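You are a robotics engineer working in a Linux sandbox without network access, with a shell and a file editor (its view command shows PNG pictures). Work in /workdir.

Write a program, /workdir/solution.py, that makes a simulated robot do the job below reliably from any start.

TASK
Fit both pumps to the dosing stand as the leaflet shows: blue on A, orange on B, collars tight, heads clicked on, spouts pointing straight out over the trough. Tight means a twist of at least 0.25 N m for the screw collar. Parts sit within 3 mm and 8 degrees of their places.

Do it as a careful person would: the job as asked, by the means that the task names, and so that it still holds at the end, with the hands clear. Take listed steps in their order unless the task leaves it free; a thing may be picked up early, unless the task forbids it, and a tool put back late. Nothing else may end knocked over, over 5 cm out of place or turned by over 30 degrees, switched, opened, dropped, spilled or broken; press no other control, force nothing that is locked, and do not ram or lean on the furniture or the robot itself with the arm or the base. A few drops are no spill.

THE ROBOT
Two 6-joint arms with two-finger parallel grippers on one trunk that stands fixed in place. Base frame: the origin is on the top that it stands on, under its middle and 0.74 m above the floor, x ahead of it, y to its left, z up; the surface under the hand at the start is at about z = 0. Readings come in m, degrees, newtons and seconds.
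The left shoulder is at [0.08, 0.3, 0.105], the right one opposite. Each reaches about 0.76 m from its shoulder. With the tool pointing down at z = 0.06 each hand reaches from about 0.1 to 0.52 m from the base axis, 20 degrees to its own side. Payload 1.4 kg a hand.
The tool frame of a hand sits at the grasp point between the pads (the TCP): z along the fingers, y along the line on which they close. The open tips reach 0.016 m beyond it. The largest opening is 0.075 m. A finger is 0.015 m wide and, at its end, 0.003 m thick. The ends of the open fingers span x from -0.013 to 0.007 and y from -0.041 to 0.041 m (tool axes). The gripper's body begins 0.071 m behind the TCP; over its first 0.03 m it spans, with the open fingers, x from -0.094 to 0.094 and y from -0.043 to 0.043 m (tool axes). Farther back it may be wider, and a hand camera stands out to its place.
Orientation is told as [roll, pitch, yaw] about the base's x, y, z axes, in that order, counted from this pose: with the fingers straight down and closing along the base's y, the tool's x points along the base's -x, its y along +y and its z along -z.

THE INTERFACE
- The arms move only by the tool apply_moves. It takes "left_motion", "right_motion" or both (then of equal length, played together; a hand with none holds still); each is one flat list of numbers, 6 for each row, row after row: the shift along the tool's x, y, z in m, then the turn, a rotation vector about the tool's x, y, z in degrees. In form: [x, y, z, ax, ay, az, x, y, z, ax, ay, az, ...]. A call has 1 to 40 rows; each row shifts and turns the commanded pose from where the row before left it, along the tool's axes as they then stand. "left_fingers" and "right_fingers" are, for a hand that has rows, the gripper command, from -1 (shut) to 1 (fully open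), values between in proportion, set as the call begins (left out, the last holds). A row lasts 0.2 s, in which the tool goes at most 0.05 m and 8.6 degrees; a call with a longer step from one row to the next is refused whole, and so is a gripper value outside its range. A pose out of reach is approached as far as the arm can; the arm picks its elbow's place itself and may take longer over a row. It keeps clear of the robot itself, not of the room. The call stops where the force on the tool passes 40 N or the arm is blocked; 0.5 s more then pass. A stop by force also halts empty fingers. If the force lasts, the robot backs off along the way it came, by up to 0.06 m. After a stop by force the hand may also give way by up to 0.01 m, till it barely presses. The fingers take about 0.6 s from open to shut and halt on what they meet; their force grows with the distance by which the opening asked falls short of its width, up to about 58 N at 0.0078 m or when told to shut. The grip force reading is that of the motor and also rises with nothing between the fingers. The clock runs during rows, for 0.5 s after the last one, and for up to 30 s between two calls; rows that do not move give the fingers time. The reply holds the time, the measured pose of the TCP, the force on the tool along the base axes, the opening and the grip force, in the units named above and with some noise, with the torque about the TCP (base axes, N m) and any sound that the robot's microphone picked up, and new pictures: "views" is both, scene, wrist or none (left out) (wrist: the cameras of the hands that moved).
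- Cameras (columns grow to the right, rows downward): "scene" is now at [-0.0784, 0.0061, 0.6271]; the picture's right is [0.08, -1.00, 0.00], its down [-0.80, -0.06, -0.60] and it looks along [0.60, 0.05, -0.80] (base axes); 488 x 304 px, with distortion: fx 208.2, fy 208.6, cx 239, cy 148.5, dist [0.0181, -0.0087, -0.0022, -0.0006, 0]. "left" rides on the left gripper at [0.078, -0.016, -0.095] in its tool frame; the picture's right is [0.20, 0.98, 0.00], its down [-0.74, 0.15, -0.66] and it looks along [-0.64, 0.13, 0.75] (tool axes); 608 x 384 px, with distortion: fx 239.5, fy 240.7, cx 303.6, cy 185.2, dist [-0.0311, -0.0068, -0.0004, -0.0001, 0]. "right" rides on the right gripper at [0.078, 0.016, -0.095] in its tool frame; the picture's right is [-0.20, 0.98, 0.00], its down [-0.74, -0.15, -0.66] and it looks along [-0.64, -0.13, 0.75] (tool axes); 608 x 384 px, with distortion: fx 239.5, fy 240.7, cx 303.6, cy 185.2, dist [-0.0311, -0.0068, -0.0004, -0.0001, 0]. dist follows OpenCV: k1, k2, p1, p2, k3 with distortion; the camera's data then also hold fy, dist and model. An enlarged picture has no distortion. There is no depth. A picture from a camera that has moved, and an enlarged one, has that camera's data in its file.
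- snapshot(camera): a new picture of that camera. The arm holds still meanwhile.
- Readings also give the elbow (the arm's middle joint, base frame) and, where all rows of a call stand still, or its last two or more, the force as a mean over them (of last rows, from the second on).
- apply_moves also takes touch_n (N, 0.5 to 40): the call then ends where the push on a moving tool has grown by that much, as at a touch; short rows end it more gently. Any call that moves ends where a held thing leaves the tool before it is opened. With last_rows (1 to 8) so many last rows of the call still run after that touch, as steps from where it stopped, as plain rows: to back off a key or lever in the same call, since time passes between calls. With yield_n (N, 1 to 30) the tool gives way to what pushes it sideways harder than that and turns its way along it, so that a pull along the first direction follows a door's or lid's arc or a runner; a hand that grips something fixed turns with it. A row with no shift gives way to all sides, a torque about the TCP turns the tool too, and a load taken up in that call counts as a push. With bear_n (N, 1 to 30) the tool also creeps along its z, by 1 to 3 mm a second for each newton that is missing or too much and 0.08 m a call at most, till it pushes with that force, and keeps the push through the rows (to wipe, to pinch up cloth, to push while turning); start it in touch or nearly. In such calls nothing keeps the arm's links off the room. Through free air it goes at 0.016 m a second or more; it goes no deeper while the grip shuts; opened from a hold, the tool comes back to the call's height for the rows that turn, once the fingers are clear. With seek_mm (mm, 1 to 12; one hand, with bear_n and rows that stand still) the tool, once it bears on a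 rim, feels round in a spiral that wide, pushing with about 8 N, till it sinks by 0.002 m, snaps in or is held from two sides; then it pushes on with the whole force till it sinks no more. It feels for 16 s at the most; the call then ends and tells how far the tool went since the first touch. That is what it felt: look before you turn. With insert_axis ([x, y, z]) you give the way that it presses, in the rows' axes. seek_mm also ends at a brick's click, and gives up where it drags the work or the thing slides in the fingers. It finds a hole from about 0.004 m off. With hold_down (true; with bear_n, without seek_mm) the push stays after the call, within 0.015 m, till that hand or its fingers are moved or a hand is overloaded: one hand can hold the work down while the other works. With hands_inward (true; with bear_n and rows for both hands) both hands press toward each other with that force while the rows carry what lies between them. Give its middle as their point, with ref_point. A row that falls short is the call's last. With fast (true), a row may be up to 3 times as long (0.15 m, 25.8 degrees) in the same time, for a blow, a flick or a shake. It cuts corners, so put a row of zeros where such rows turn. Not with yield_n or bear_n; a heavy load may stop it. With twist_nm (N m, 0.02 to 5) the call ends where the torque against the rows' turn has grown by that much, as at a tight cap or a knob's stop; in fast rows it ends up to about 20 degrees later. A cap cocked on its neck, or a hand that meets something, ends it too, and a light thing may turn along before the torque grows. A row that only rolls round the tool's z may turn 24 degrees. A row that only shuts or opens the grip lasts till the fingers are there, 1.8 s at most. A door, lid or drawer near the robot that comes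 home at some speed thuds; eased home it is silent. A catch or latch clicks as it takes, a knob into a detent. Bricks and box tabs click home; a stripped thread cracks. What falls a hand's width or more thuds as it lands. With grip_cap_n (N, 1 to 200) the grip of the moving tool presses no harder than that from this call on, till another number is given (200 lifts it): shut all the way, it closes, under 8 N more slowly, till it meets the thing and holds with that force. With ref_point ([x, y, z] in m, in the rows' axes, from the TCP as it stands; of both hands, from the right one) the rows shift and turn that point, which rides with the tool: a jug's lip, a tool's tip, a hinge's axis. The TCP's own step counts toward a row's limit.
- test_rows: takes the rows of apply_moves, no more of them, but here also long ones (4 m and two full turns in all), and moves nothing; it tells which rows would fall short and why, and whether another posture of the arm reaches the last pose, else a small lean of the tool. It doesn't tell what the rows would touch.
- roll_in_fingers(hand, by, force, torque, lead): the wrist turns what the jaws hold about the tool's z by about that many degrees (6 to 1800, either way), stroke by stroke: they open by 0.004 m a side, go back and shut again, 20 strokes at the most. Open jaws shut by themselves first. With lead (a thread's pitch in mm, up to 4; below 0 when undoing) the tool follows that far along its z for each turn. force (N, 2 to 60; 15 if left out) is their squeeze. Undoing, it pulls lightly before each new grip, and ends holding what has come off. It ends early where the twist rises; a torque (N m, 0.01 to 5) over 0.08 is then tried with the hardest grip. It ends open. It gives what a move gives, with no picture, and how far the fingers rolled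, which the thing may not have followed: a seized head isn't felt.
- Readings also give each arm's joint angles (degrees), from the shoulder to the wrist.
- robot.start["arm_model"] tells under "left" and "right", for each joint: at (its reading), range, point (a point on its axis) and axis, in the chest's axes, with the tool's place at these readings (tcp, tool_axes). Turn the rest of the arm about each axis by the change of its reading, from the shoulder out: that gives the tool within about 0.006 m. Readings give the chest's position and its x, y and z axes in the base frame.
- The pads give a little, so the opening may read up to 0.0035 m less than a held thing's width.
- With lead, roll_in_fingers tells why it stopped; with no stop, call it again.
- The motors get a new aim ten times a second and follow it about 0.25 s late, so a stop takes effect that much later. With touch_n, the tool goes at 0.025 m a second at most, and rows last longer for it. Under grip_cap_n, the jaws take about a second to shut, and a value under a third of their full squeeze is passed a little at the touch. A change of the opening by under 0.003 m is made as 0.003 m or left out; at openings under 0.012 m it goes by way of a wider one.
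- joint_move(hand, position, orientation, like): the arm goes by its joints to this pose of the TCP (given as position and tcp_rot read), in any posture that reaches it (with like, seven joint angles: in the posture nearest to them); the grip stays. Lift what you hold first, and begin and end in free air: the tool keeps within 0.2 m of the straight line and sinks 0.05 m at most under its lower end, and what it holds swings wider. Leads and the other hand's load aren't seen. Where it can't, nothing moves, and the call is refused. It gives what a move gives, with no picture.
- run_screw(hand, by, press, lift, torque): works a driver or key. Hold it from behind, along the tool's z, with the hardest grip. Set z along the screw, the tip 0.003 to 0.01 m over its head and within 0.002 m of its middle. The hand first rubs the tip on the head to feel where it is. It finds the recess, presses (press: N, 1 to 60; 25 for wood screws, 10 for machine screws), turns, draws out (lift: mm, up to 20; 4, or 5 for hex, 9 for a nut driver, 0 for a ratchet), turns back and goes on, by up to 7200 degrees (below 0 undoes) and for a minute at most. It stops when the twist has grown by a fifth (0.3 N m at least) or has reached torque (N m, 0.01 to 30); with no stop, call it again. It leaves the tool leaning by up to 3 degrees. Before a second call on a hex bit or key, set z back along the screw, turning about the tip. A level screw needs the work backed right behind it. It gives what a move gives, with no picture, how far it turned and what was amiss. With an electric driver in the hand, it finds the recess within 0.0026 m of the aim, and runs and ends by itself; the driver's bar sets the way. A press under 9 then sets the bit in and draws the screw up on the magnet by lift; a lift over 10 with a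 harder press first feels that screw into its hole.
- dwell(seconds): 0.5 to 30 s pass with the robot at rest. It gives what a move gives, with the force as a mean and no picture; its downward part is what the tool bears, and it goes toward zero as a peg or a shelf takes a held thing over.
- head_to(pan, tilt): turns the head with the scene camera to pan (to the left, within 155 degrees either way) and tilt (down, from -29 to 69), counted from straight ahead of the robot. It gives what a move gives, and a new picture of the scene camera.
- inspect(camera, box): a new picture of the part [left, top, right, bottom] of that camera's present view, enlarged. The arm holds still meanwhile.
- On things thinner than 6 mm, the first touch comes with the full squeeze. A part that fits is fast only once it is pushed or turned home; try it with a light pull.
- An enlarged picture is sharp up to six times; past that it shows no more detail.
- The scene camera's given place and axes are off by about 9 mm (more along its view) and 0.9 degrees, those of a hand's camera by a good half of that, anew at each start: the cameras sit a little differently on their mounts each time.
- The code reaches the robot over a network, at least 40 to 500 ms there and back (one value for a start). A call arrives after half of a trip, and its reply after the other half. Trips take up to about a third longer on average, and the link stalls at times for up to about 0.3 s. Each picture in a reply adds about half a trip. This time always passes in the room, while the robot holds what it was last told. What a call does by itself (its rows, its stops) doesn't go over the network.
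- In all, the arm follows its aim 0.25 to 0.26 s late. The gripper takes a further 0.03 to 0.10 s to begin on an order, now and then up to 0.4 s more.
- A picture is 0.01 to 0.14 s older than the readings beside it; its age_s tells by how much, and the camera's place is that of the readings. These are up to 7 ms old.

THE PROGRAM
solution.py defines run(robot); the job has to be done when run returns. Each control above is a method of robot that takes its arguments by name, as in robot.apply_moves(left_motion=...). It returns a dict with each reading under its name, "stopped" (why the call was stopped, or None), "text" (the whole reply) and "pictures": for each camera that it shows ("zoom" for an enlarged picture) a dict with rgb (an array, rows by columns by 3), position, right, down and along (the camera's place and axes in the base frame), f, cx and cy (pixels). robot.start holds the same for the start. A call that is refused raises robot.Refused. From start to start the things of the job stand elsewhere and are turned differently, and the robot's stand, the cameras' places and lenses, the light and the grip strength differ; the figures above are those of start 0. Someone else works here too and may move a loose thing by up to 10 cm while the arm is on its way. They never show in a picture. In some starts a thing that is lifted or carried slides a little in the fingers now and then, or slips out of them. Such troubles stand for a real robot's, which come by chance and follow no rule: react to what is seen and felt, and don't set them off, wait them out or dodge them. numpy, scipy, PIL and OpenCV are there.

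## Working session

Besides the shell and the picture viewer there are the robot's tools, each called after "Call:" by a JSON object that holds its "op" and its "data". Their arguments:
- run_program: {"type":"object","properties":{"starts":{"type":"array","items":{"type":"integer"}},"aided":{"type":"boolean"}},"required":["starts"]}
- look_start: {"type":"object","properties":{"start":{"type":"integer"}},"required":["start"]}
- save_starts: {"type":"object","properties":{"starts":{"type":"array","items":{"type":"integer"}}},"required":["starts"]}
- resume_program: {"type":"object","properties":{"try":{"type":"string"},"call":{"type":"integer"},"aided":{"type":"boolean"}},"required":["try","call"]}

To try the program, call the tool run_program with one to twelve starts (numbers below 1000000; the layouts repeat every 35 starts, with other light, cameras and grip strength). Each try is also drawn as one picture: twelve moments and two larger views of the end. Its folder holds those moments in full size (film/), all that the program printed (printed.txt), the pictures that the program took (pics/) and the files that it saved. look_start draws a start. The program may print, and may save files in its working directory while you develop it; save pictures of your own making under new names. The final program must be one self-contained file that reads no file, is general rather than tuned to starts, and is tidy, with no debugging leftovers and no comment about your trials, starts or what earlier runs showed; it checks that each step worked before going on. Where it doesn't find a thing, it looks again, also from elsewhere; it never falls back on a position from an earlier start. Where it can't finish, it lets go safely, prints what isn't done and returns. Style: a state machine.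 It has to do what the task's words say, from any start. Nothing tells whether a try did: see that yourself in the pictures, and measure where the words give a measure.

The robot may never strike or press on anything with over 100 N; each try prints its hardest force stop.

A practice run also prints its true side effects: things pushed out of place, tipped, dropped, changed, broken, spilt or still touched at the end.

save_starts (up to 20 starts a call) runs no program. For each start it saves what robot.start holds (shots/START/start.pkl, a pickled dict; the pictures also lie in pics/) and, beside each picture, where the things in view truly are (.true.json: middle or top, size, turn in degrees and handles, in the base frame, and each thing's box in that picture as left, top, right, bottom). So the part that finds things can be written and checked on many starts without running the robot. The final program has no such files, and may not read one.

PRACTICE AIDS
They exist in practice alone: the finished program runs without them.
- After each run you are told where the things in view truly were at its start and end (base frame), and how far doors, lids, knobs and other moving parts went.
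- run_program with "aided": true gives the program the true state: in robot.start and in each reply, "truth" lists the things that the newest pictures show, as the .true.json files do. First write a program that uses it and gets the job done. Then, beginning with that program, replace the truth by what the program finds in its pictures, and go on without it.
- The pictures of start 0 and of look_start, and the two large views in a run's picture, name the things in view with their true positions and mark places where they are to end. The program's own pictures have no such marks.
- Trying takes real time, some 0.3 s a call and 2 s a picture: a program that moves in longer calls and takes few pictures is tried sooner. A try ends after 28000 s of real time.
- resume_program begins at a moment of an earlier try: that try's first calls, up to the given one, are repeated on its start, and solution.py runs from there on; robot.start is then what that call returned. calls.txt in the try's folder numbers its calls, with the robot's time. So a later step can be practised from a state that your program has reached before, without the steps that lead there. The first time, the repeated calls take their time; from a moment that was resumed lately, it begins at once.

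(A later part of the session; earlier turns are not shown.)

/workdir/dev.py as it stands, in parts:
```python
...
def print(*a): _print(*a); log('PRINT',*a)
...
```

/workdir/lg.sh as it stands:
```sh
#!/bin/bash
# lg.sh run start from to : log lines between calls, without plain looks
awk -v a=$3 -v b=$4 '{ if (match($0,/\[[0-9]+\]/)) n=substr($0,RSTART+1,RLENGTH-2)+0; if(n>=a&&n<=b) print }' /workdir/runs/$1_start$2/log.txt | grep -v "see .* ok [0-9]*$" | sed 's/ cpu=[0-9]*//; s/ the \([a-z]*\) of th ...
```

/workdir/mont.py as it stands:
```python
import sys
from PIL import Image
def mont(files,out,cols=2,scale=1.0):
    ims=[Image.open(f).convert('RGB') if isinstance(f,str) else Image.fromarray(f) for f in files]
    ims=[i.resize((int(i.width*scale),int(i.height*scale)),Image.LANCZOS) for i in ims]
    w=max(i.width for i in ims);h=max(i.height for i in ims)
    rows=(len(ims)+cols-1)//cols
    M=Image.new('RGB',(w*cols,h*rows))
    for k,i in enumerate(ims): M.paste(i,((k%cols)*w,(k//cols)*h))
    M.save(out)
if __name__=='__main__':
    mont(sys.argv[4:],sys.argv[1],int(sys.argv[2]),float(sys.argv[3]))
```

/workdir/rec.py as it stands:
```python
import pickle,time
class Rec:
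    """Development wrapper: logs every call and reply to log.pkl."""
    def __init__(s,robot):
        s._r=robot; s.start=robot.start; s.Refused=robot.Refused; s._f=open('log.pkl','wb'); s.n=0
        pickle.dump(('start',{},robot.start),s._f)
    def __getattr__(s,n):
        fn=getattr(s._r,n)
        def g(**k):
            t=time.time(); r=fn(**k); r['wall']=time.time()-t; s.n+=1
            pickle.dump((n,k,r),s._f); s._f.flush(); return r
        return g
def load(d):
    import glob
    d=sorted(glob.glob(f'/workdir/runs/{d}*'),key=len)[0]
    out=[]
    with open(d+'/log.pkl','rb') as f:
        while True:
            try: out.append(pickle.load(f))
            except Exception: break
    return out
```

```bash
cd /workdir && ./lg.sh 020 15 470 900 150 | grep -v "^pull\|^turn" | tail -75
```

```text
 [470] settle x4 tol 0.5 [0.3 0. -0. ] F [0.2 -1.9 -1.2]
 [471] felt miss [0.9 -0.5 5.8] ps [0.2 -1.2 39.9 -0.2 0.6 0.2] w 24.6 F [-0.9 3. 2.8]
 [473] see left f349 ok 9 blue barrel[0.5 -1.1 -0.6 0.1 -0.1] orange barrel[0.4 -1.1 -0.6 0. -0.1] collar[0.6 -1. -0.6 0.1 -0.1] collar[0.4 -1.1 -0.6 
 [478] felt miss [0.5 -0.8 7. ] ps [-0.7 0.9 41. -0.1 0.5 -0. ] w 24.6 F [0.2 0.5 5.6]
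 [485] settle x4 tol 0.5 [0.4 0.3 0.2] F [0.5 0.3 -1.9]
 [486] felt miss [-0.2 0.1 6.8] ps [-1.1 0.6 40.8 0.1 0.2 0. ] w 24.6 F [-0.5 3.3 6. ]
PRINT Setback with orange ring: it does not go onto the stem
[487] t=799 RECOVER orange ring ps [1.6 -0.8 45.8 0.2 -0.6 0.2] w 24.6 F [0.8 -2.6 -0.9]
 [489] felt miss [-0.1 -1.2 1.8] ps [1. -1.3 74.4 0.2 -0.3 0.2] w 24.6 F [0.5 -0.1 -2.9]
[489] t=802 REVIEW orange ring ps [1. -1.3 74.4 0.2 -0.3 0.2] w 24.6 F [0.5 -0.1 -2.9]
[497] t=810 CARRY orange ring ps [629.4 -108.4 63. 52.8 -15.1 133.3] w 24.6 F [0.6 -1.8 -1. ]
 [501] see left f240 ok 10 blue barrel[1. -0. 0.1 0.1 -0.1] collar[1. -0. 0.2 0.1 -0.1]
[501] t=822 FIT_RING orange ring ps [-1.8 2.2 65.3 -0.1 0.7 -0.7] w 24.6 F [1.5 -2. 2.2]
 [509] settle x4 tol 0.5 [-0.4 0.2 0.3] F [-0.7 3. -4.3]
 [510] felt miss [-1.1 0.6 0.3] ps [1. 0.9 34.3 0.1 -0.4 -0.2] w 24.6 F [-0.4 -0.4 2.3]
 [511] felt miss [-0.8 1.6 1.5] ps [1.8 0.3 5.4 0. -0.2 -0.1] w 24.6 F [-1.5 -0.1 2.4]
[511] t=831 RELEASE orange ring ps [1.8 0.3 5.4 0. -0.2 -0.1] w 24.6 F [-1.5 -0.1 2.4]
 [515] see left f538 ok 8 orange ring[0.4 0.1 0.2 0.4 -1.1]
[516] t=835 CHOOSE orange ring ps [0.5 0.3 0.1 0.4 -1.1 0. ] w 35.6 F [0.8 0.2 -2.5]
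[516] t=835 APPROACH blue head w 35.6 F [0.8 0.2 -2.5]
 plan left cost 0.3 at [0. 0. 20.] lean 24
 [519] see left f240 ok 8 orange barrel[-0.9 -0.8 -0.8 -0.1 0.1] collar[-0.9 -0.8 -0.8 -0.1 0.1] orange ring[-1. -0.8 -0.9 -0. 0.2]
[521] t=844 GRASP blue head w 45.6 F [-0.6 0.6 2.1]
 [527] see left f569 ok 1 blue head[-0.5 -1.1 0.5 -1.6 -0.5]
[527] t=850 CARRY blue head ps [296.4 -49.9 -109.7 -0.9 -0.1 -13.3] w 34.4 F [-1.6 -0.6 -3.2]
 [529] see left f572 ok 1 blue head[0. -0.5 -0.1 -1. -0.3]
[530] t=856 FIT_HEAD blue head ps [-1.6 -0.5 21.7 0.1 0.2 -0.2] w 34.4 F [-2.7 4.9 -4.5]
 [535] settle x4 tol 2.0 [1.2 -1.6 1.6] F [1.5 -1. 0. ]
 [545] settle x8 tol 0.5 [0.8 -1.2 1.7] F [-0.2 1.3 -1.4]
 [546] felt miss [0.6 0.3 3.6] ps [-0.2 -0.8 8.6 -0.2 0.7 0.2] w 34.1 F [0.1 0.5 -1.5]
 [549] see left f410 ok 7 blue barrel[0. 1.3 -1.3 0.2 -0.2] collar[0.1 1.3 -1.2 0.2 -0.2] blue ring[0. 1.3 -1.2 0.2 -0.2]
[550] t=872 PRESS blue head ps [-0.1 -0.3 6.5 -0.2 0.1 0.2] w 34.1 F [-0.1 0.7 8.7]
push 13 ps [-0.7 -0.1 4. -0.3 0.1 0. ] w 34.1 F [1.3 0.2 13.8]
push 16 ps [-0.8 0.2 2.8 -0.2 0. -0.1] w 34.1 F [-1.1 2.2 15. ]
 [553] apply_moves {} heard: snap
push 19 ps [-0.5 0.1 -1.3 -0.1 -0.3 -0.2] w 34.1 F [-0.6 1.9 16.3]
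 [555] see left f410 ok 7 blue barrel[0.1 -0.9 1.1 -0.1 0.2] collar[-0. -0.9 1.1 -0.1 0.2] blue ring[0.1 -0.9 1.1 -0.1 0.2] blue head[0.3 -0.2 -0. -0.
 [558] see left f413 ok 7 collar[0.4 -0.8 0.4 -0.1 0. ]
[565] t=884 RELEASE blue head ps [-0.1 -0.3 0.6 -0.2 -0.1 0.1] w 34.1 F [4.3 -5.8 5.4]
 [569] see left f552 ok 7 blue barrel[-0.1 -0.8 0.7 0. -0.1] collar[-0.1 -0.8 0.7 0. -0.2] blue ring[-0.1 -0.8 0.7 0. -0.1] blue head[-0.3 -0.9 1.4 0.
[570] t=888 CHOOSE blue head ps [-0.1 -0.2 0.7 -0.1 0.5 -0.4] w 46.1 F [-4.6 5. -5.3]
[570] t=888 APPROACH orange head w 35.8 F [1.5 -2.9 1.7]
 plan right cost 3.2 at [0. 0. 1.] lean 80
[576] t=904 GRASP orange head w 39.8 F [1. -1.2 2.1]
 [584] see right f701 ok 1 orange head[-0. 0.1 0.7 1.1 -0.1]
[584] t=911 CARRY orange head ps [-327.5 -30.2 -105.7 62.2 -76.4 -93.5] w 29.0 F [-1.6 1.3 -1.8]
 [587] see right f240 ok 8 orange barrel[-0.7 -1.1 -2.1 0.3 0.3] collar[-0.7 -1. -2. 0.3 0.3] orange ring[-0.4 -1.1 -2. 0.2 0.3] blue head[-0.4 -1.6 -
[587] t=920 FIT_HEAD orange head ps [-4.4 1.9 22.8 -0. 0.6 0.5] w 29.0 F [-1.3 1.5 0.8]
 [592] settle x4 tol 2.0 [1.9 -1.4 -1.8] F [-3.4 -1.5 -0.5]
 [593] see right f304 ok 8 orange head[-0.1 -0.4 0. -1.3 -0.5]
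 [602] settle x8 tol 0.5 [0.6 0.2 1.8] F [1.9 -1.2 -1.5]
 [603] felt miss [-0.2 0.5 3.4] ps [0.5 0. 8.6 -0.6 -0.4 -0.2] w 28.6 F [1.9 -0.8 3.9]
 [606] see right f326 ok 8 orange barrel[1.4 0.9 -1.3 -0.1 0.6] collar[1.3 0.9 -1.2 -0.1 0.6] orange ring[1.4 0.9 -1.2 -0.1 0.6] blue head[3.3 1. -1. 
[607] t=936 PRESS orange head ps [0.2 -0.3 7.1 0.4 -0.8 -0.4] w 28.6 F [-0.1 -1.8 5.9]
push 13 ps [-0.5 -1.5 4.9 -1.4 -0.8 -0.7] w 28.6 F [-13.2 -11.1 10.5]
push 16 ps [-0.4 -1.4 4.7 -1.7 -1. -0.8] w 28.6 F [-7.6 -9.4 13.7]
push 19 ps [-0.7 -1.8 4.3 -2.1 -1.1 -0.8] w 28.6 F [-14.8 -11.9 14.4]
push 22 ps [0.1 -2.6 1.3 -2.4 -1. -0.7] w 28.6 F [-19.6 -13.9 18.3]
 [612] apply_moves {} right hand out of reach, approached as far as the arm can: row 2 (row 2: the arm would meet the robot's body; short by 0.004 m a
push 25 ps [0.3 -2.7 -2.8 -1.9 -0.6 -0.4] w 28.6 F [-10.9 -15.1 15.8]
 [614] see right f335 ok 8 orange barrel[0.6 -0.3 1.1 -0.4 -0.8] collar[0.7 -0.5 1. -0.6 -0.9] orange ring[0.4 -0.3 1.1 -1. -0.8] blue head[-0.7 0.1 2
 [620] see right f344 ok 8 orange barrel[-0.4 0.1 1.2 0.3 -0.1] collar[-0.3 0.2 1.2 0.3 -0.1] orange ring[-0.4 0. 1.2 0.3 -0. ]
 [623] see right f354 ok 8 orange head[-0.2 -0.4 0.5 0.8 0.3]
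 [626] see right f349 ok 8 orange head[-0.1 -0.5 0.2 -1.1 0. ]
 [628] see right f349 ok 8 orange head[-0.2 -0.4 0.5 1. 0.3]
[636] t=959 RELEASE orange head ps [-0.6 -2.9 2.5 1.5 1.2 -15.4] w 28.6 F [1.4 -2.7 -3.5]
 retraced orange head [0.5 -0.4 3. -4.1 -22. -17.1]
 [640] see right f361 ok 7 blue head[-1.5 -0.8 -0.8 0.3 -0.4] orange head[-0.3 -1.3 2.9 -3.7 -22.3]
[641] t=963 CHOOSE orange head ps [0.5 -1. 3.3 -3.9 -22.1 -17.2] w 39.6 F [1.2 -0.2 -10. ]
[641] t=963 FINISH orange head ps [0.5 -1. 3.3 -3.9 -22.1 -17.2] w 39.6 F [1.2 -0.2 -10. ]
PRINT Both pumps are fitted.
end 643 977.0 wall 1467
```

```bash
cd /workdir && ./lg.sh 020 1 25 50 130; echo ----; ./lg.sh 020 15 243 262 130; echo ---; ./lg.sh 020 18 508 532 130; echo ---; ./lg.sh 020 0 152 175 130
```

```text
[27] t=70 CHOOSE blue barrel w 75.0 F [-1.5 -3.2 -3.1]
[27] t=70 APPROACH blue barrel w 75.0 F [2.3 3.1 3.9]
 plan left cost 2.6 at [0. 0. -24.] lean 128
 [31] see left f240 ok 7 blue barrel[2.5 6.3 5.7 0.4 1.1]
[33] t=91 GRASP blue barrel w 32.6 F [1.1 1.1 2.4]
 [35] see left f690 ok 5 MISS ['collar']
PRINT Setback with blue barrel: not found where expected: collar
[35] t=92 RECOVER blue barrel w 32.6 F [0.2 0.1 2.7]
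 [38] felt miss [0.3 -0.1 -0.9] w 42.6 F [0.6 0.7 -4.6]
 [39] felt miss [-0. 0.5 -0.8] w 42.6 F [-0.2 0.1 -2.4]
[39] t=98 REVIEW blue barrel w 42.6 F [-0.2 0.1 -2.4]
[46] t=105 CHOOSE blue barrel w 42.6 F [0.1 -2.5 -3.1]
[46] t=105 APPROACH blue barrel w 42.6 F [0.1 -2.5 -3.1]
 plan left cost 3.3 at [0. 0. -24.] lean 120
----
 [246] see left f705 ok 5 blue barrel[0.7 -2.4 -0.3 -0.1 -0. ] collar[0.7 -2.4 -0.3 -0. -0.2]
[247] t=427 CHOOSE blue collar ps [-0.1 -0. 0.5 0.4 0. 0. ] w 57.8 F [-3.3 4.8 -4.1]
[247] t=427 APPROACH orange collar w 57.8 F [-3.3 4.8 -4.1]
 plan left cost 0.1 at [0. 0. 15.] lean 32
 [250] see left f240 ok 7 MISS ['collar'] collar[0.2 -1.4 -1.6 -0.1 0.3]
PRINT Setback with orange collar: not found where expected: collar
[250] t=434 RECOVER orange collar w 57.8 F [1.6 -3.1 2.2]
[252] t=436 REVIEW orange collar w 67.8 F [1.2 0.5 -1.6]
 [258] see scene f524 ok 9 MISS ['collar']
 [258] see scene f528 ok 5 MISS ['collar']
[260] t=444 CHOOSE orange collar w 67.8 F [0.1 -2.7 -2.7]
[260] t=444 APPROACH orange collar w 67.8 F [0.1 -2.7 -2.7]
 plan left cost 0.2 at [0. 0. 15.] lean 32
---
pull 0 ps [0.4 0.4 0.6 0.4 -0.3 0.1] w 34.3 F [2.8 2. 3.5] seen part-seat [0.3 0.1 0.7 0. -0.4 0.2] w 34.3 F [2.8 2. 3.5]
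[509] t=812 RELEASE blue head ps [0.3 0.1 0.7 0. -0.4 0.2] w 34.3 F [2.8 2. 3.5]
 [513] see right f588 ok 7 blue head[0. 0.2 1.3 -0.5 1.3]
[514] t=816 CHOOSE blue head ps [0.1 0. 1. -0.6 1.3 -1.7] w 46.2 F [-1.6 -2.8 -4. ]
[514] t=816 APPROACH orange head w 46.2 F [-1.6 -2.8 -4. ]
 plan right cost 0.1 at [0. 0. 20.] lean 24
 [517] see right f240 ok 2 MISS ['orange head']
PRINT Setback with orange head: not found where expected: orange head
[517] t=824 RECOVER orange head w 46.2 F [-3.4 1.7 -0.3]
[519] t=827 REVIEW orange head w 56.3 F [-1.4 -0.9 0.3]
 [525] see scene f498 ok 9 MISS ['orange head']
[527] t=832 CHOOSE orange head w 56.3 F [1.2 -2.6 1.3]
[527] t=832 APPROACH orange head w 56.3 F [1.2 -2.6 1.3]
 plan right cost 0.3 at [0. 0. 20.] lean 16
 [530] see right f240 ok 2 orange head[-2.1 2.2 -1.8 1.4 -0.1]
[532] t=844 GRASP orange head w 46.2 F [9.8 -7.1 0.7]
---
[154] t=288 GRASP blue collar w 56.9 F [1.8 1.4 1.3]
 [161] see right f655 ok 0 MISS ['collar']
PRINT Setback with blue collar: not found where expected: collar
[161] t=296 RECOVER blue collar ps [175. 71.8 -50.7 0.4 -16.1 -4.4] w 46.5 F [0.4 -1.2 -2.7]
[162] t=297 REVIEW blue collar ps [176.3 71.9 -51.1 0.3 -16.1 -4.3] w 46.5 F [0.7 -0.7 1.4]
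[170] t=305 CARRY blue collar ps [563.9 -57.6 75.7 -16.4 -0.2 -153.6] w 46.5 F [0.5 -0.1 -0.2]
 [173] see right f240 ok 8 blue barrel[0.8 0.5 -0.4 0.1 0.1]
[173] t=317 FIT_COLLAR blue collar ps [0.2 -2.5 83. -0.5 -0.9 -0.1] w 46.5 F [-0.1 -3.6 -2.9]
 [175] see right f373 ok 8 blue barrel[0.5 1.1 0.8 0.1 0.3] orange barrel[0.8 1.2 0.6 0.1 0.2]
```

```bash
cd /workdir && rm -f v/a.png; python3 mont.py v/a.png 2 0.75 runs/020_start1/o035.jpg runs/020_start15/o250.jpg runs/020_start18/o517.jpg runs/020_start0/o161.jpg
```

```text
(no output)
```

View /workdir/v/a.png

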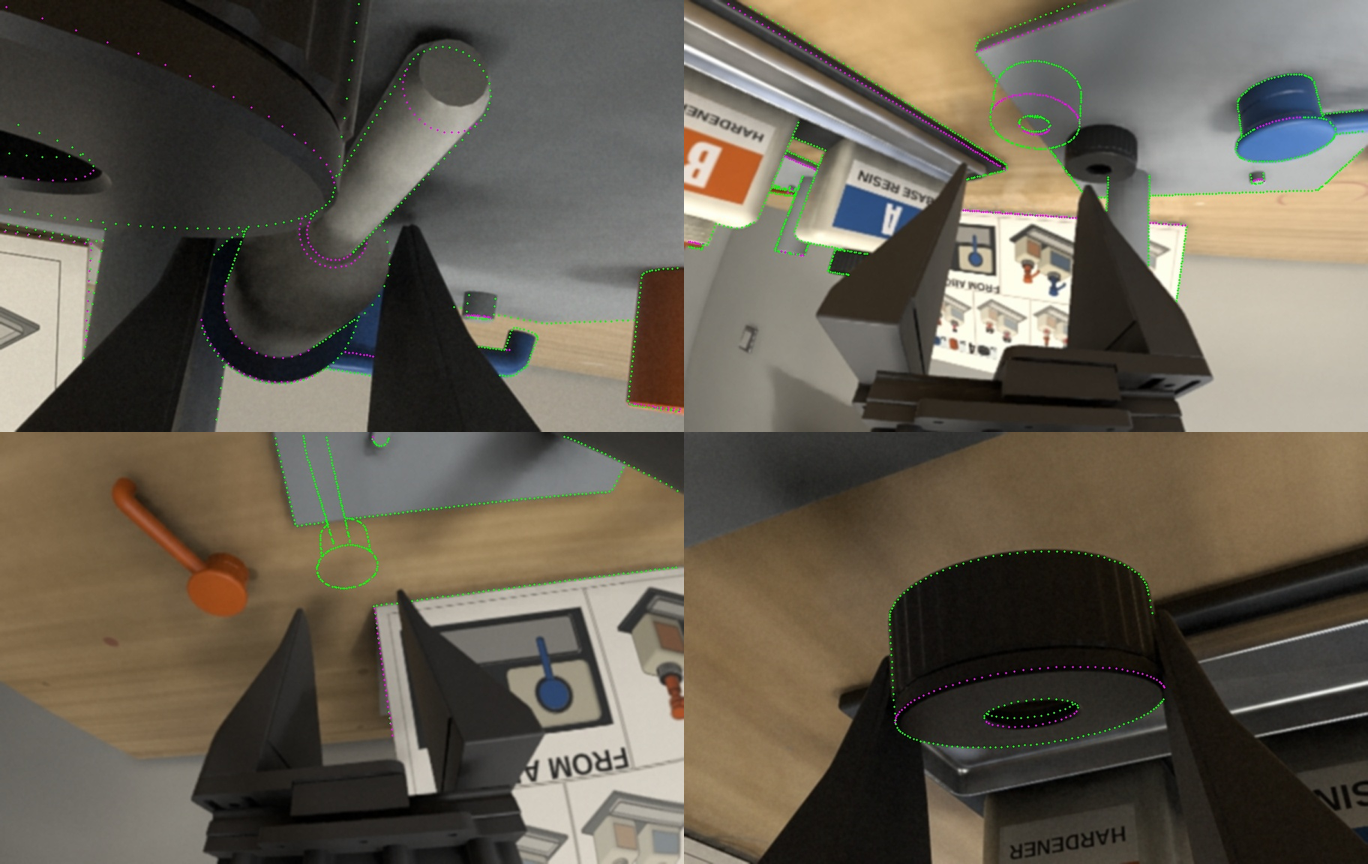

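```bash
cd /workdir && ./lg.sh 020 15 425 470 130; echo ----; ./lg.sh 020 0 452 600 130 | grep -v "see .* ok [0-9]* blue barrel"
```

```text
 [430] see left f629 ok 1 orange ring[1.7 0.5 -0.4 0.8 0.6]
[430] t=749 CARRY orange ring ps [353.9 -259.8 -62. 122.4 -6.9 124.4] w 24.6 F [-1.7 -2.2 -3.2]
 [433] see left f240 ok 10 blue barrel[0.4 0.9 0.4 0.1 -0.2] orange barrel[0.4 0.9 0.5 0.1 -0.2] collar[0.4 0.9 0.4 0.1 -0.2] coll
[433] t=758 FIT_RING orange ring ps [-0.1 -2.3 62.2 -0.2 0.4 0.1] w 24.6 F [1.6 -2.6 2.9]
 [446] settle x8 tol 0.5 [1.1 -2.5 5.5] F [-1.3 2.6 -2.9]
 [447] felt miss [1. -2. 15.2] ps [-3.1 -0.5 49.5 -0.3 2.3 -0. ] w 24.6 F [-2.8 4.5 7.5]
 [449] see left f349 ok 9 blue barrel[1.1 -1.1 -0.8 0.1 -0.1] orange barrel[0.8 -1.2 -0.7 0.1 -0.2] collar[1.2 -1.1 -0.8 0.1 -0.1]
 [454] settle x4 tol 0.5 [0.2 -0.2 0.2] F [-1.9 1.6 -1. ]
 [455] felt miss [-0.3 -0.3 6.6] ps [-0.4 0.4 40.7 0. 0.4 -0. ] w 24.6 F [-1.1 2.7 6.8]
 [457] see left f349 ok 9 blue barrel[-0.7 1.1 0.5 -0. 0.1] orange barrel[-0.5 1.1 0.4 -0. 0.1] collar[-0.7 1.1 0.5 0. 0.1] collar
 [462] settle x4 tol 0.5 [0.5 -0.2 0.4] F [-0.4 1.1 -1.4]
 [463] felt miss [0.2 -1.8 7.9] ps [-2.4 -0.8 42. -0.1 0.7 -0.1] w 24.6 F [-0.6 0.5 4.5]
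 [465] see left f349 ok 9 blue barrel[-0. 0.6 0.9 0. 0.1] orange barrel[-0. 0.6 0.9 0. 0.1] collar[-0. 0.6 0.8 -0.1 0.2] collar[-0
 [470] settle x4 tol 0.5 [0.3 0. -0. ] F [0.2 -1.9 -1.2]
----
 [454] settle x6 tol 2.0 [-2.1 -1.6 -0.9] F [-3. -1.2 -0.7]
[454] t=901 GRASP orange ring w 35.9 F [-3. -1.2 -0.7]
 [461] see left f588 ok 1 orange ring[1.6 0.2 2. 0.1 -0.3]
[461] t=908 CARRY orange ring ps [-322.7 81.1 -57.9 -9. -89.1 13.1] w 25.2 F [2.5 2.1 -1.6]
[464] t=917 FIT_RING orange ring ps [4.4 -0.9 56.2 0.2 1.1 -0.6] w 25.2 F [0. 0.8 1.7]
PRINT Setback with orange ring: something holds the left hand back
[467] t=921 RECOVER orange ring ps [3.8 0.7 67. 0.9 -0.7 -0.2] w 25.2 F [-1.8 2.4 -5.3]
 [469] felt miss [0.8 -3.4 0.5] ps [5.7 2.4 92. 0.5 -0.1 0.4] w 25.2 F [-0.6 1.9 -2.3]
[469] t=924 REVIEW orange ring ps [5.7 2.4 92. 0.5 -0.1 0.4] w 25.2 F [-0.6 1.9 -2.3]
[477] t=932 CARRY orange ring ps [-551.9 -141.5 60.5 -43.4 -5.8 119.6] w 25.2 F [0.6 -2.6 -2.5]
 [479] see left f586 ok 1 orange ring[-0.9 -0.8 -0.3 -1.4 1.5]
[480] t=944 FIT_RING orange ring ps [2. -0.8 56.3 -1.8 2.4 0. ] w 25.2 F [0.1 2.2 1.3]
 [482] see left f336 ok 6 orange barrel[-0.7 1.4 0. 0.1 -0.1] collar[-0.6 1.4 0.1 0.2 -0.1]
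 [487] settle x4 tol 1.2 [3.6 -2.2 7.7] F [-2.2 3.3 -4.1]
PRINT Setback with orange ring: something holds the left hand back
[487] t=950 RECOVER orange ring ps [2.3 3.5 63.2 1. -0.7 0.4] w 25.2 F [-2.2 3.3 -4.1]
 [489] felt miss [0.8 -2.6 0.7] ps [3.8 5.3 88.6 1. -0.6 1.2] w 25.2 F [-0.8 2.1 -2.7]
[489] t=953 REVIEW orange ring ps [3.8 5.3 88.6 1. -0.6 1.2] w 25.2 F [-0.8 2.1 -2.7]
 [497] see left f584 ok 1 orange ring[0.5 0.4 0.1 0.7 -0.6]
[497] t=961 CARRY orange ring ps [-552.6 -142.9 61.1 -42.8 -6.1 118.8] w 25.2 F [0.2 -2.6 -2.6]
[500] t=973 FIT_RING orange ring ps [2.4 0.1 58.2 -0.1 1.2 0.6] w 25.2 F [0.4 0.8 2.2]
 [502] see left f336 ok 6 orange barrel[-1. 1.4 -0. 0.1 -0.1] collar[-1. 1.4 -0. 0.1 -0.1]
 [512] settle x8 tol 0.5 [1.4 0.6 1.3] F [0.5 -1.8 0.3]
 [513] felt miss [0.1 -0.9 9.5] ps [1.2 0.4 43.7 1. -1. -0. ] w 25.2 F [-2. 2.7 6.7]
 [520] settle x4 tol 0.5 [-0. -0.1 -0.1] F [-1.6 1.3 -1.6]
 [521] felt miss [-0.5 -1.4 9.6] ps [1.7 -0.3 43.8 0.8 -1. -0.2] w 25.2 F [-1.6 2.3 8.4]
 [529] settle x5 tol 0.5 [0.1 0. -1.2] F [-1.6 2.4 -2.9]
 [530] felt miss [-0.2 0.5 9.9] ps [-0.1 1.2 44. 0.7 -1. 0. ] w 25.2 F [-0.2 0.2 4.4]
 [536] felt miss [-0.7 -0.3 8.5] ps [-0.7 -0.5 42.6 0.6 -0.7 -0.1] w 25.2 F [-0.2 1. 6.2]
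 [544] settle x5 tol 0.5 [0.5 -0.3 0.2] F [-0.7 -1.3 -0.3]
 [545] felt miss [0. -0.1 8.5] ps [0.3 -0.9 42.6 0.7 -0.7 0.3] w 25.2 F [-0.5 1. 5.9]
 [547] see left f336 ok 6 orange barrel[-1.1 1.6 -0.1 0. -0. ] collar[-1.1 1.6 -0.1 0. -0. ]
 [550] felt miss [-0. -0.5 9.7] ps [1.9 0.2 43.8 0.8 -0.9 0. ] w 25.2 F [-0.3 0.5 5.6]
PRINT Setback with orange ring: it does not go onto the stem
[551] t=1022 RECOVER orange ring ps [-0.6 -0.9 46.7 0.1 0. 0. ] w 25.2 F [-2. 2.2 -3.6]
 [553] felt miss [0.9 0.2 0.6] ps [-1.6 0.8 72.4 0.2 0. 0.8] w 25.2 F [-1.6 2.4 -3. ]
[553] t=1025 REVIEW orange ring ps [-1.6 0.8 72.4 0.2 0. 0.8] w 25.2 F [-1.6 2.4 -3. ]
[561] t=1033 CARRY orange ring ps [-549.7 -142. 61. -41.6 -7. 118. ] w 25.2 F [0.8 -2. -2.4]
[564] t=1045 FIT_RING orange ring ps [-0.9 0.6 62.6 0.3 0.3 0.9] w 25.2 F [0.1 -0.5 1.5]
 [566] see left f336 ok 6 orange barrel[-1. 1.4 -0.1 0.1 -0. ] collar[-1. 1.4 -0.1 0.1 -0.1]
 [572] felt miss [0.5 -0.7 9.8] ps [1.1 0.8 44. 0.8 -1.1 0.1] w 25.2 F [-1.2 1. 6.4]
 [574] see left f336 ok 7 orange ring[-0.2 -0.2 -0.1 -0.7 0.8]
 [579] settle x4 tol 0.5 [0.3 0.3 0.3] F [-1.4 2.4 -2.4]
 [580] felt miss [1. 0.2 9.5] ps [0.2 1.2 43.7 0.7 -1.1 0.1] w 25.2 F [-1.1 1.7 5.6]
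 [582] see left f336 ok 6 orange barrel[0.5 -0.9 -0.1 0. -0. ] collar[0.5 -0.9 -0.1 0. -0. ]
 [589] settle x6 tol 0.5 [0.2 -0.5 0.5] F [-1.6 2.9 -1.9]
 [590] felt miss [-0.5 -0.9 9.5] ps [1.2 0.9 43.7 0.7 -1. -0.1] w 25.2 F [-1.7 2.9 3. ]
 [596] felt miss [-0.7 -0.1 -0.2] ps [-1.2 -0.7 33.7 -0.2 0.2 0. ] w 25.2 F [0.1 0.9 1.5]
 [597] felt miss [-1.2 1.1 -0.6] ps [-1.2 -1.3 3.4 -0.2 0.2 -0.1] w 25.2 F [-0.5 -0.2 0.1]
[597] t=1079 RELEASE orange ring ps [-1.2 -1.3 3.4 -0.2 0.2 -0.1] w 25.2 F [-0.5 -0.2 0.1]
```

```bash
cd /workdir && for s in 0 1 3 9 15 18; do echo "== $s"; awk '/FIT_|RELEASE|Setback/{ if(n) printf("   tries %d\n", n); n=0} /felt miss/{n++} /FIT_(RING|COLLAR|BARREL|HEAD)/{printf("%s %s %s", $1,$4,$9)}' runs/020_start$s/log.txt | grep FIT | head -14 | tr '\n' ';'; echo; done
```

```text
== 0
[45] FIT_BARREL blue   tries 2;[75] FIT_BARREL blue   tries 2;[101] FIT_BARREL blue   tries 3;[132] FIT_BARREL orange   tries 3;[173] FIT_COLLAR blue   tries 3;[299] FIT_COLLAR orange   tries 2;[430] FIT_RING blue   tries 2;[464] FIT_RING orange   tries 1;[480] FIT_RING orange   tries 1;[500] FIT_RING orange   tries 6;[564] FIT_RING orange   tries 5;[620] FIT_HEAD blue   tries 5;[699] FIT_HEAD orange   tries 3;
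== 1
[79] FIT_BARREL blue   tries 3;[111] FIT_BARREL orange   tries 3;[141] FIT_COLLAR blue   tries 3;[275] FIT_COLLAR orange   tries 2;[445] FIT_RING blue   tries 3;[491] FIT_RING orange   tries 2;[528] FIT_HEAD blue   tries 1;[825] FIT_HEAD orange   tries 1;[856] FIT_HEAD orange   tries 3;
== 3
[42] FIT_BARREL blue   tries 3;[93] FIT_BARREL orange   tries 3;[129] FIT_COLLAR blue   tries 2;[244] FIT_COLLAR orange   tries 2;[430] FIT_RING blue   tries 2;[462] FIT_RING orange   tries 2;[519] FIT_HEAD blue   tries 1;[563] FIT_HEAD orange   tries 1;
== 9
[41] FIT_BARREL blue   tries 3;[75] FIT_BARREL orange   tries 3;[107] FIT_COLLAR blue   tries 2;[230] FIT_COLLAR orange   tries 2;[357] FIT_RING blue   tries 2;[387] FIT_RING orange   tries 2;[418] FIT_HEAD blue   tries 1;[470] FIT_HEAD orange   tries 1;
== 15
[43] FIT_BARREL blue   tries 3;[78] FIT_BARREL orange   tries 3;[114] FIT_COLLAR blue   tries 2;[274] FIT_COLLAR orange   tries 2;[399] FIT_RING blue   tries 2;[433] FIT_RING orange   tries 6;[501] FIT_RING orange   tries 2;[530] FIT_HEAD blue   tries 1;[587] FIT_HEAD orange   tries 1;
== 18
[46] FIT_BARREL blue   tries 3;[80] FIT_BARREL orange   tries 3;[112] FIT_COLLAR blue   tries 2;[274] FIT_COLLAR orange   tries 2;[410] FIT_RING blue   tries 2;[442] FIT_RING orange   tries 2;[482] FIT_HEAD blue   tries 1;[562] FIT_HEAD orange   tries 1;
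```

```bash
cd /workdir && ls shots/0/ shots/0/pics | head -20; python3 -c "
import json,glob
d=json.load(open(glob.glob('shots/0/pics/*scene*.true.json')[0]))
print(type(d)); print(json.dumps(d)[:1500])"; rm -f v/a.png; python3 mont.py v/a.png 2 0.75 runs/020_start0/o515.jpg runs/020_start0/o516.jpg runs/020_start15/o457.jpg runs/020_start15/o458.jpg
```

```text
shots/0/:
pics
start.pkl

shots/0/pics:
000_left.json
000_left.png
000_left.true.json
000_right.json
000_right.png
000_right.true.json
000_scene.json
000_scene.png
000_scene.true.json
<class 'dict'>
{"time_s": 0.0, "things": [{"name": "dosing stand", "centre": [0.237, -0.02, 0.057], "size": [0.24, 0.15, 0.114], "yaw": 2.0, "tilt": 0, "foot_top_z": [0.0, 0.114], "box": [231, 144, 282, 226]}, {"name": "blue pump barrel", "centre": [0.485, 0.128, 0.014], "size": [0.033, 0.033, 0.157], "yaw": -41.0, "tilt": 83, "foot_top_z": [-0.018, 0.045], "box": [208, 112, 234, 139]}, {"name": "blue stroke ring", "centre": [0.278, -0.339, 0.014], "size": [0.026, 0.026, 0.012], "yaw": 139.0, "tilt": 0, "foot_top_z": [0.008, 0.02], "box": [350, 177, 360, 186]}, {"name": "orange pump barrel", "centre": [0.409, -0.241, 0.022], "size": [0.033, 0.033, 0.157], "yaw": 143.0, "tilt": 83, "foot_top_z": [-0.007, 0.05], "box": [300, 133, 340, 159]}, {"name": "orange stroke ring", "centre": [0.355, 0.351, 0.013], "size": [0.026, 0.026, 0.027], "yaw": 5.0, "tilt": 90, "foot_top_z": [-0.005, 0.031], "box": [150, 144, 160, 151]}, {"name": "screw collar", "centre": [0.336, 0.135, 0.018], "size": [0.047, 0.048, 0.02], "yaw": -13.0, "tilt": 0, "foot_top_z": [0.008, 0.028], "box": [206, 148, 220, 163]}, {"name": "blue pump head", "centre": [0.223, 0.206, 0.017], "size": [0.036, 0.091, 0.027], "yaw": -137.0, "tilt": 16, "foot_top_z": [-0.008, 0.042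], "box": [174, 172, 198, 192]}, {"name": "screw collar", "centre": [0.26, -0.163, 0.016], "size": [0.047, 0.048, 0.02], "yaw": 165.0, "tilt": 16, "foot_top_z": [-0.002, 0.034], "box": [293, 174, 309, 190]}, {"name": "orange pump head", "centre": [0.373, -0.311, 0.0
```

View /workdir/v/a.png

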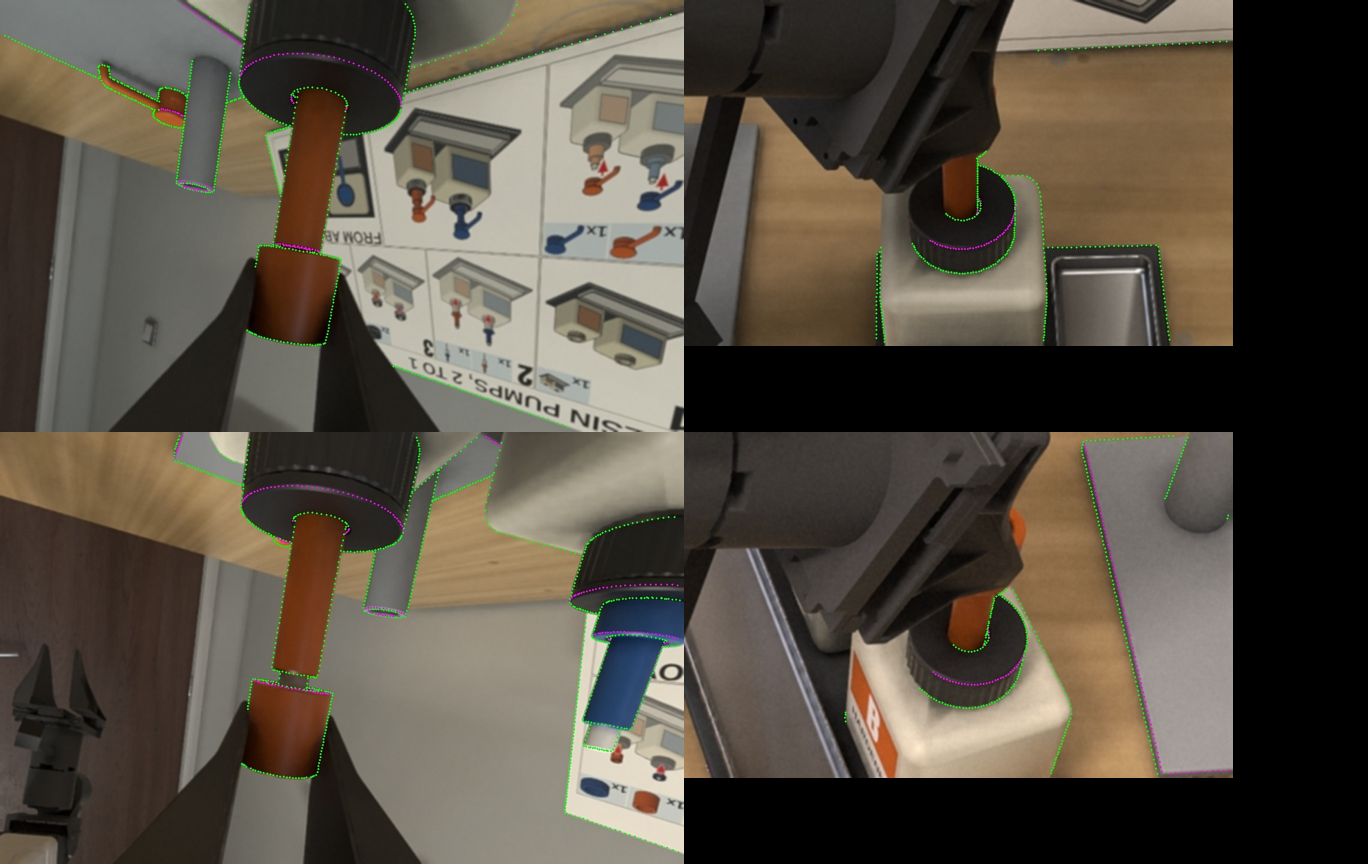

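```bash
cd /workdir && cat dbg.py | head -40; cat src/30_vision.py; ls runs/020_start0/pics | tail -4; ls runs/020_start0/k*
```

```text
import os; os.environ["OMP_NUM_THREADS"]="1"; os.environ["OPENBLAS_NUM_THREADS"]="1"
from lib import *
from mont import mont
from rec import load
np.set_printoptions(precision=2,suppress=True,linewidth=170)
def draw(view,bodies,scale=2,crop=None,others=()):
    im=cv2.resize(np.clip(view.rgb,0,255).astype(np.uint8),None,fx=scale,fy=scale,interpolation=cv2.INTER_CUBIC)
    allp=[]
    for k,(sh,P) in enumerate(bodies):
        e=Edges(view,sh,P,[b for j,b in enumerate(bodies) if j!=k]+list(others)); allp.append(e.pixels)
        for u,o in zip(e.pixels,e.outline):
            x,y=np.rint((u+0.5)*scale-0.5).astype(int); cv2.circle(im,(int(x),int(y)),0 if scale<2 else 1,(0,255,0) if o else (255,0,255),-1)
    if crop:
        p=np.concatenate(allp[:1] if crop[2:] else allp)
        c=(p.min(0)+p.max(0))/2*scale if len(p) else np.array(im.shape[1::-1])/2
        x0=int(np.clip(c[0]-crop[0]/2,0,max(0,im.shape[1]-crop[0])));y0=int(np.clip(c[1]-crop[1]/2,0,max(0,im.shape[0]-crop[1])))
        im=im[y0:y0+crop[1],x0:x0+crop[0]]
    return im
def tpose(t,z=None): return on_table(t['centre'][0],t['centre'][1],t['yaw']*DEG)
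def alltruth(L):
    d={}
    for _,_,r in L:
        for t in r.get('truth',[]): d[(t['name'],tuple(t['centre']))]=t
    return list(d.values())
def scat(x,y,c=None,title='',w=250,h=150,yr=None):
    im=np.full((h,w,3),255,np.uint8); x=np.array(x,float);y=np.array(y,float)
    y0,y1=(y.min(),y.max()) if yr is None else yr
    for i in range(len(x)):
        cv2.circle(im,(int(8+(w-16)*(x[i]-x.min())/(np.ptp(x)+1e-9)),int(h-6-(h-24)*(y[i]-y0)/(y1-y0+1e-9))),2,(255,0,0) if c is not None and c[i]>0 else (0,0,255),-1)
    cv2.putText(im,'%s x%.0f..%.0f y%.1f..%.1f'%(title,x.min(),x.max(),y0,y1),(2,10),0,0.36,(0,0,0)); cv2.rectangle(im,(0,0),(w-1,h-1),(0,0,0)); return im
# ---------------------------------------------------------------- pictures

class View:
    """A picture with its lens. Poses that its methods take are in the camera's frame."""

    def __init__(self, picture, camera=None):
        self.camera = camera
        self.rgb = cv2.GaussianBlur(np.asarray(picture['rgb'], np.float32), (0, 0), 0.7)
        self.height, self.width = self.rgb.shape[:2]
        self.focal = np.array([picture['f'], picture.get('fy', picture['f'])], float)
        self.centre = np.array([picture['cx'], picture['cy']], float) - 0.5
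        self.dist = np.asarray(picture.get('dist', np.zeros(5)), float)
        axes = np.array([picture['right'], picture['down'], picture['along']], float).T
        self.told = frame(Rotation.from_matrix(axes).as_matrix(), picture['position'])
        self.blurred = {}

    @property
    def pose(self):
        return self.camera.pose

    def pixels(self, points):
        flat = points[..., :2] / np.maximum(points[..., 2:], 1e-3)
        if self.dist.any():
            k1, k2, p1, p2, k3 = self.dist
            x, y = np.clip(flat[..., 0], -2, 2), np.clip(flat[..., 1], -2, 2)
            r2 = np.minimum(x * x + y * y, 2.8)
            flat = flat * (1 + r2 * (k1 + r2 * (k2 + r2 * k3)))[..., None] + np.stack(
                [2 * p1 * x * y + p2 * (r2 + 2 * x * x), p1 * (r2 + 2 * y * y) + 2 * p2 * x * y], -1)
        return flat * self.focal + self.centre

    def within(self, pixels, border=0):
        return ((pixels >= border) & (pixels <= [self.width - 1 - border, self.height - 1 - border])).all(-1)

    def ground(self, pixels, z):
        """The points of the room at height z that show at these pixels."""
        rays = np.ones(pixels.shape[:-1] + (3,))
        rays[..., :2] = (pixels - self.centre) / self.focal
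        for _ in range(4 * self.dist.any()):
            rays[..., :2] += (pixels - self.pixels(rays)) / self.focal
        rays = rays @ self.pose[:3, :3].T
        return self.pose[:3, 3] + rays * (z - self.pose[2, 3]) / np.minimum(rays[..., 2:], -1e-3)

    def contrasts(self, blur):
        """For each paint, an image that is higher on that paint."""
        if blur not in self.blurred:
            logs = np.log(self.rgb + 10)
            self.blurred[blur] = cv2.GaussianBlur(logs, (0, 0), blur) @ CONTRAST.T
        return self.blurred[blur]

    def step_across(self, pixels, normals, paints, reach):
        """How clearly, up to 1, each paint ends within reach of its pixel."""
        image = self.contrasts(round(0.3 + 0.35 * reach, 1))
        sides = []
        for sign in (-1, 1):
            at = np.rint(pixels + sign * reach * normals).astype(np.int32)
            sides.append(image[np.clip(at[..., 1], 0, self.height - 1),
                               np.clip(at[..., 0], 0, self.width - 1), paints])
        return np.clip(sides[0] - sides[1], -0.3, 1.0) * self.within(pixels)

    def faces(self, shape, pose):
        """The triangles of a shape that face the camera."""
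        eye = inverse(pose)[:3, 3]
        front = ((eye - shape.triangles[:, 0]) * shape.facing).sum(1) > 0
        triangles = carry(pose, shape.triangles[front])
        return triangles[triangles[:, :, 2].min(1) > 0.005]

    def cover(self, bodies, grow=0):
        """The mask of the pixels that the bodies (shape, pose) fill."""
        mask = np.zeros((self.height, self.width), np.uint8)
        for shape, pose in bodies:
            corners = np.clip(self.pixels(self.faces(shape, pose)), -5000, 5000)
            for triangle in np.rint(corners * 16).astype(np.int32):
                cv2.fillConvexPoly(mask, triangle, 1, shift=4)
        return cv2.dilate(mask, np.ones((2 * grow + 1,) * 2, np.uint8)) > 0

    def hidden(self, points, bodies):
        """Which of the points lie behind one of the bodies (shape, pose)."""
        result = np.zeros(len(points), bool)
        depth = length(points)
        rays = points / depth[:, None]
        for shape, pose in bodies:
            middle = carry(pose, shape.middle)
            near = np.flatnonzero(~result & (length(np.cross(rays, middle)) < shape.radius)
                                  & (depth > length(middle) - shape.radius))
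            if not len(near):
                continue
            a, b, c = self.faces(shape, pose).transpose(1, 0, 2)
            through = np.ones((len(near), len(a)), bool)
            for p, q in ((a, b), (b, c), (c, a)):
                through &= rays[near] @ np.cross(p, q).T <= 0
            ray, face = np.nonzero(through)
            normal = np.cross(b - a, c - a)[face]
            hit = (normal * a[face]).sum(1) / np.minimum((normal * rays[near[ray]]).sum(1), -1e-15)
            result[near[ray[hit < depth[near[ray]] - 1.2 * MM]]] = True
        return result


class Edges:
    """The visible edge samples of one body in one view, and the picture's edges near them."""

    def __init__(self, view, shape, pose, others=(), limit=400):
        index, outline, paint = shape.edges_from(inverse(pose)[:3, 3])
        points = carry(pose, shape.points[index])
        pixels = view.pixels(points)
        along = view.pixels(points + shape.tangents[index] @ pose[:3, :3].T) - pixels
        keep = np.flatnonzero(view.within(pixels, 3) & (points[:, 2] > 0.02))
        framed = max(len(keep), 1) / max(len(index), 1)
        run = np.cumsum(length(along[keep]))
        if len(keep):
            keep = keep[np.diff(run // max(2.0, run[-1] / (2 * limit)), prepend=-1) > 0]
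        keep = keep[~view.hidden(points[keep], [(shape, pose)])]
        self.expected = max(len(keep), 1) / framed
        keep = keep[~view.hidden(points[keep], others)]
        bulge = unit(shape.normals[index[keep]].sum(1)) @ pose[:3, :3].T
        outward = view.pixels(points[keep] + bulge * MM) - pixels[keep]
        normals = unit(along[keep] @ [[0, -1], [1, 0]])
        self.normals = normals * np.where((normals * outward).sum(1) < 0, -1, 1)[:, None]
        self.view, self.index, self.points = view, index[keep], shape.points[index[keep]]
        self.pixels, self.outline, self.paint = pixels[keep], outline[keep], paint[keep]

    def probe(self, reach):
        """Finds the best edges of the picture along each sample's normal."""
        steps = np.arange(-int(reach) - 4, int(reach) + 5)
        if not len(self.points):
            self.offsets = self.scores = np.zeros((0, 1))
            return
        line = self.pixels[:, None] + steps[:, None] * self.normals[:, None]
        beside = (self.normals @ [[0, 1], [-1, 0]])[:, None]
        colours = np.mean([cv2.remap(self.view.rgb, (line + side * beside).astype(np.float32), None,
                                     cv2.INTER_LINEAR, borderMode=cv2.BORDER_REPLICATE)
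                           for side in (-1.2, 0, 1.2)], 0)
        slope = length(colours[:, 3:-1] - colours[:, 1:-3])
        before, here, after = slope[:, :-2], slope[:, 1:-1], slope[:, 2:]
        logs = np.log(colours + 10)
        change = logs[:, 1:-5] - logs[:, 5:-1]
        painted = np.clip(np.einsum('nkc,nc->nk', change, CONTRAST[self.paint]), 0, 1) ** 2
        plain = np.clip(length(change) / 0.35, 0, 1) ** 2
        score = np.where(self.outline[:, None], np.maximum(painted, 0.15 * plain), 0.4 * plain)
        score = score * ((here >= before) & (here > after))
        offset = steps[3:-3] + np.clip(0.5 * (after - before) / np.maximum(2 * here - before - after, 1e-3), -1, 1)
        best = np.argsort(-score, 1)[:, :5]
        self.offsets = np.take_along_axis(offset, best, 1)
        self.scores = np.take_along_axis(score, best, 1)

    def moved(self, pose):
        """How far along its normal each sample lies from where it was probed."""
        return ((self.view.pixels(carry(pose, self.points)) - self.pixels) * self.normals).sum(1)

    def pull(self, moved, spread):
        """The distance from each sample to the edge that it likely belongs to, and how likely."""
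        gaps = self.offsets - moved[:, None]
        odds = self.scores * np.exp(-0.5 * (gaps / spread) ** 2)
        total = odds.sum(1)
        return (odds * gaps).sum(1) / (total + 1e-9), total / (total + 0.2)

    def slopes(self, pose):
        """How each sample moves along its normal with a twist of the body."""
        points = carry(pose, self.points)
        here = self.view.pixels(points)
        pushes = np.stack([((self.view.pixels(points + 1e-5 * axis) - here) * self.normals).sum(1)
                           for axis in pose[:3, :3].T], 1) * 1e5
        return np.hstack([pushes, np.cross(self.points, pushes)])


class Fit:
    """Twists bodies (shape, pose in the camera's frame) until their edges lie on the picture's.

    prior is the covariance of all their twists; reaches are the search widths of the rounds, in pixels.
    """

    def __init__(self, view, bodies, others, prior, reaches, start=None):
        count = len(bodies)
        twists = np.zeros((count, 6)) if start is None else start.reshape(count, 6)
        firmness = inverse(prior)
        for reach in reaches:
            placed = [(shape, pose @ nudge(twist)) for (shape, pose), twist in zip(bodies, twists)]
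            self.edges = [Edges(view, *placed[k], placed[:k] + placed[k + 1:] + others) for k in range(count)]
            slopes = [edges.slopes(pose) for edges, (_, pose) in zip(self.edges, placed)]
            for edges in self.edges:
                edges.probe(reach)
            for spread in np.geomspace(reach / 2, max(reach / 6, 1.0), 8):
                information, pull = firmness.copy(), -firmness @ twists.ravel()
                self.odds = []
                for k, edges in enumerate(self.edges):
                    gaps, odds = edges.pull(edges.moved(bodies[k][1] @ nudge(twists[k])), spread)
                    # Samples of one body err together, so many of them count as fewer.
                    weighted = slopes[k].T * odds / (0.5 + len(odds) / 150) / max(spread / 2, 1.0)
                    own = slice(6 * k, 6 * k + 6)
                    information[own, own] += weighted @ slopes[k]
                    pull[own] += weighted @ gaps
                    self.odds.append(odds)
                twists = twists + np.linalg.solve(information, pull).reshape(count, 6)
        self.twists = twists.ravel()
        self.covariance = inverse(information)
        self.strain = np.sqrt(self.twists @ firmness @ self.twists)
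        self.poses = [pose @ nudge(twist) for (_, pose), twist in zip(bodies, twists)]
        self.hits = np.array([(odds > 0.2).sum() for odds in self.odds])
        self.support = self.hits / np.maximum([len(odds) for odds in self.odds], 1)


def narrowing(reach, last=4.0):
    """Search widths from this one down to the last."""
    reach = max(reach, 1.5 * last)
    return np.geomspace(reach, last, int(np.ceil(np.log2(reach / last))) + 1)


def best_fit(view, bodies, others, prior):
    """A fit whose search is as wide as the prior is vague; a wide one is tried from several starts."""
    edges = [Edges(view, *body, bodies[:k] + bodies[k + 1:] + others, 100) for k, body in enumerate(bodies)]
    slopes = block_diag(*[e.slopes(pose) for e, (_, pose) in zip(edges, bodies)])
    reach = min(2.5 * np.percentile(np.sqrt(((slopes @ prior) * slopes).sum(1)), 90), 60) if len(slopes) else 0
    fits = [Fit(view, bodies, others, prior, narrowing(reach))]
    if reach > 14:
        starts = np.random.default_rng(0).normal(size=(600, len(prior))) @ np.linalg.cholesky(prior).T
        scores = np.zeros(len(starts))
        for e, (_, pose), twists in zip(edges, bodies, starts.reshape(len(starts), -1, 1, 6).swapaxes(0, 1)):
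            points = e.points[e.outline]
            pixels = view.pixels(carry(pose, points + twists[..., :3] + np.cross(twists[..., 3:], points)))
            scores += view.step_across(pixels, e.normals[e.outline], e.paint[e.outline], round(reach / 6)).sum(1)
        fits += [Fit(view, bodies, others, prior, narrowing(reach / 2), starts[k])
                 for k in np.argsort(-scores)[:1 if fits[0].support.min() > 0.85 else 4]]
    return max(fits, key=lambda fit: np.concatenate([[0], *fit.odds]).mean() - 0.004 * fit.strain)
811_zoom.json
811_zoom.png
812_zoom.json
812_zoom.png
runs/020_start0/k027_choose.pkl
runs/020_start0/k045_fit_barrel.pkl
runs/020_start0/k058_recover.pkl
runs/020_start0/k075_fit_barrel.pkl
runs/020_start0/k085_recover.pkl
runs/020_start0/k101_fit_barrel.pkl
runs/020_start0/k115_choose.pkl
runs/020_start0/k132_fit_barrel.pkl
runs/020_start0/k148_choose.pkl
runs/020_start0/k161_recover.pkl
runs/020_start0/k173_fit_collar.pkl
runs/020_start0/k198_choose.pkl
runs/020_start0/k285_choose.pkl
runs/020_start0/k299_fit_collar.pkl
runs/020_start0/k321_choose.pkl
runs/020_start0/k416_choose.pkl
runs/020_start0/k430_fit_ring.pkl
runs/020_start0/k442_choose.pkl
runs/020_start0/k464_fit_ring.pkl
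runs/020_start0/k467_recover.pkl
runs/020_start0/k480_fit_ring.pkl
runs/020_start0/k487_recover.pkl
runs/020_start0/k500_fit_ring.pkl
runs/020_start0/k551_recover.pkl
runs/020_start0/k564_fit_ring.pkl
runs/020_start0/k602_choose.pkl
runs/020_start0/k620_fit_head.pkl
runs/020_start0/k665_press.pkl
runs/020_start0/k685_choose.pkl
runs/020_start0/k699_fit_head.pkl
runs/020_start0/k728_press.pkl
runs/020_start0/k759_choose.pkl
```

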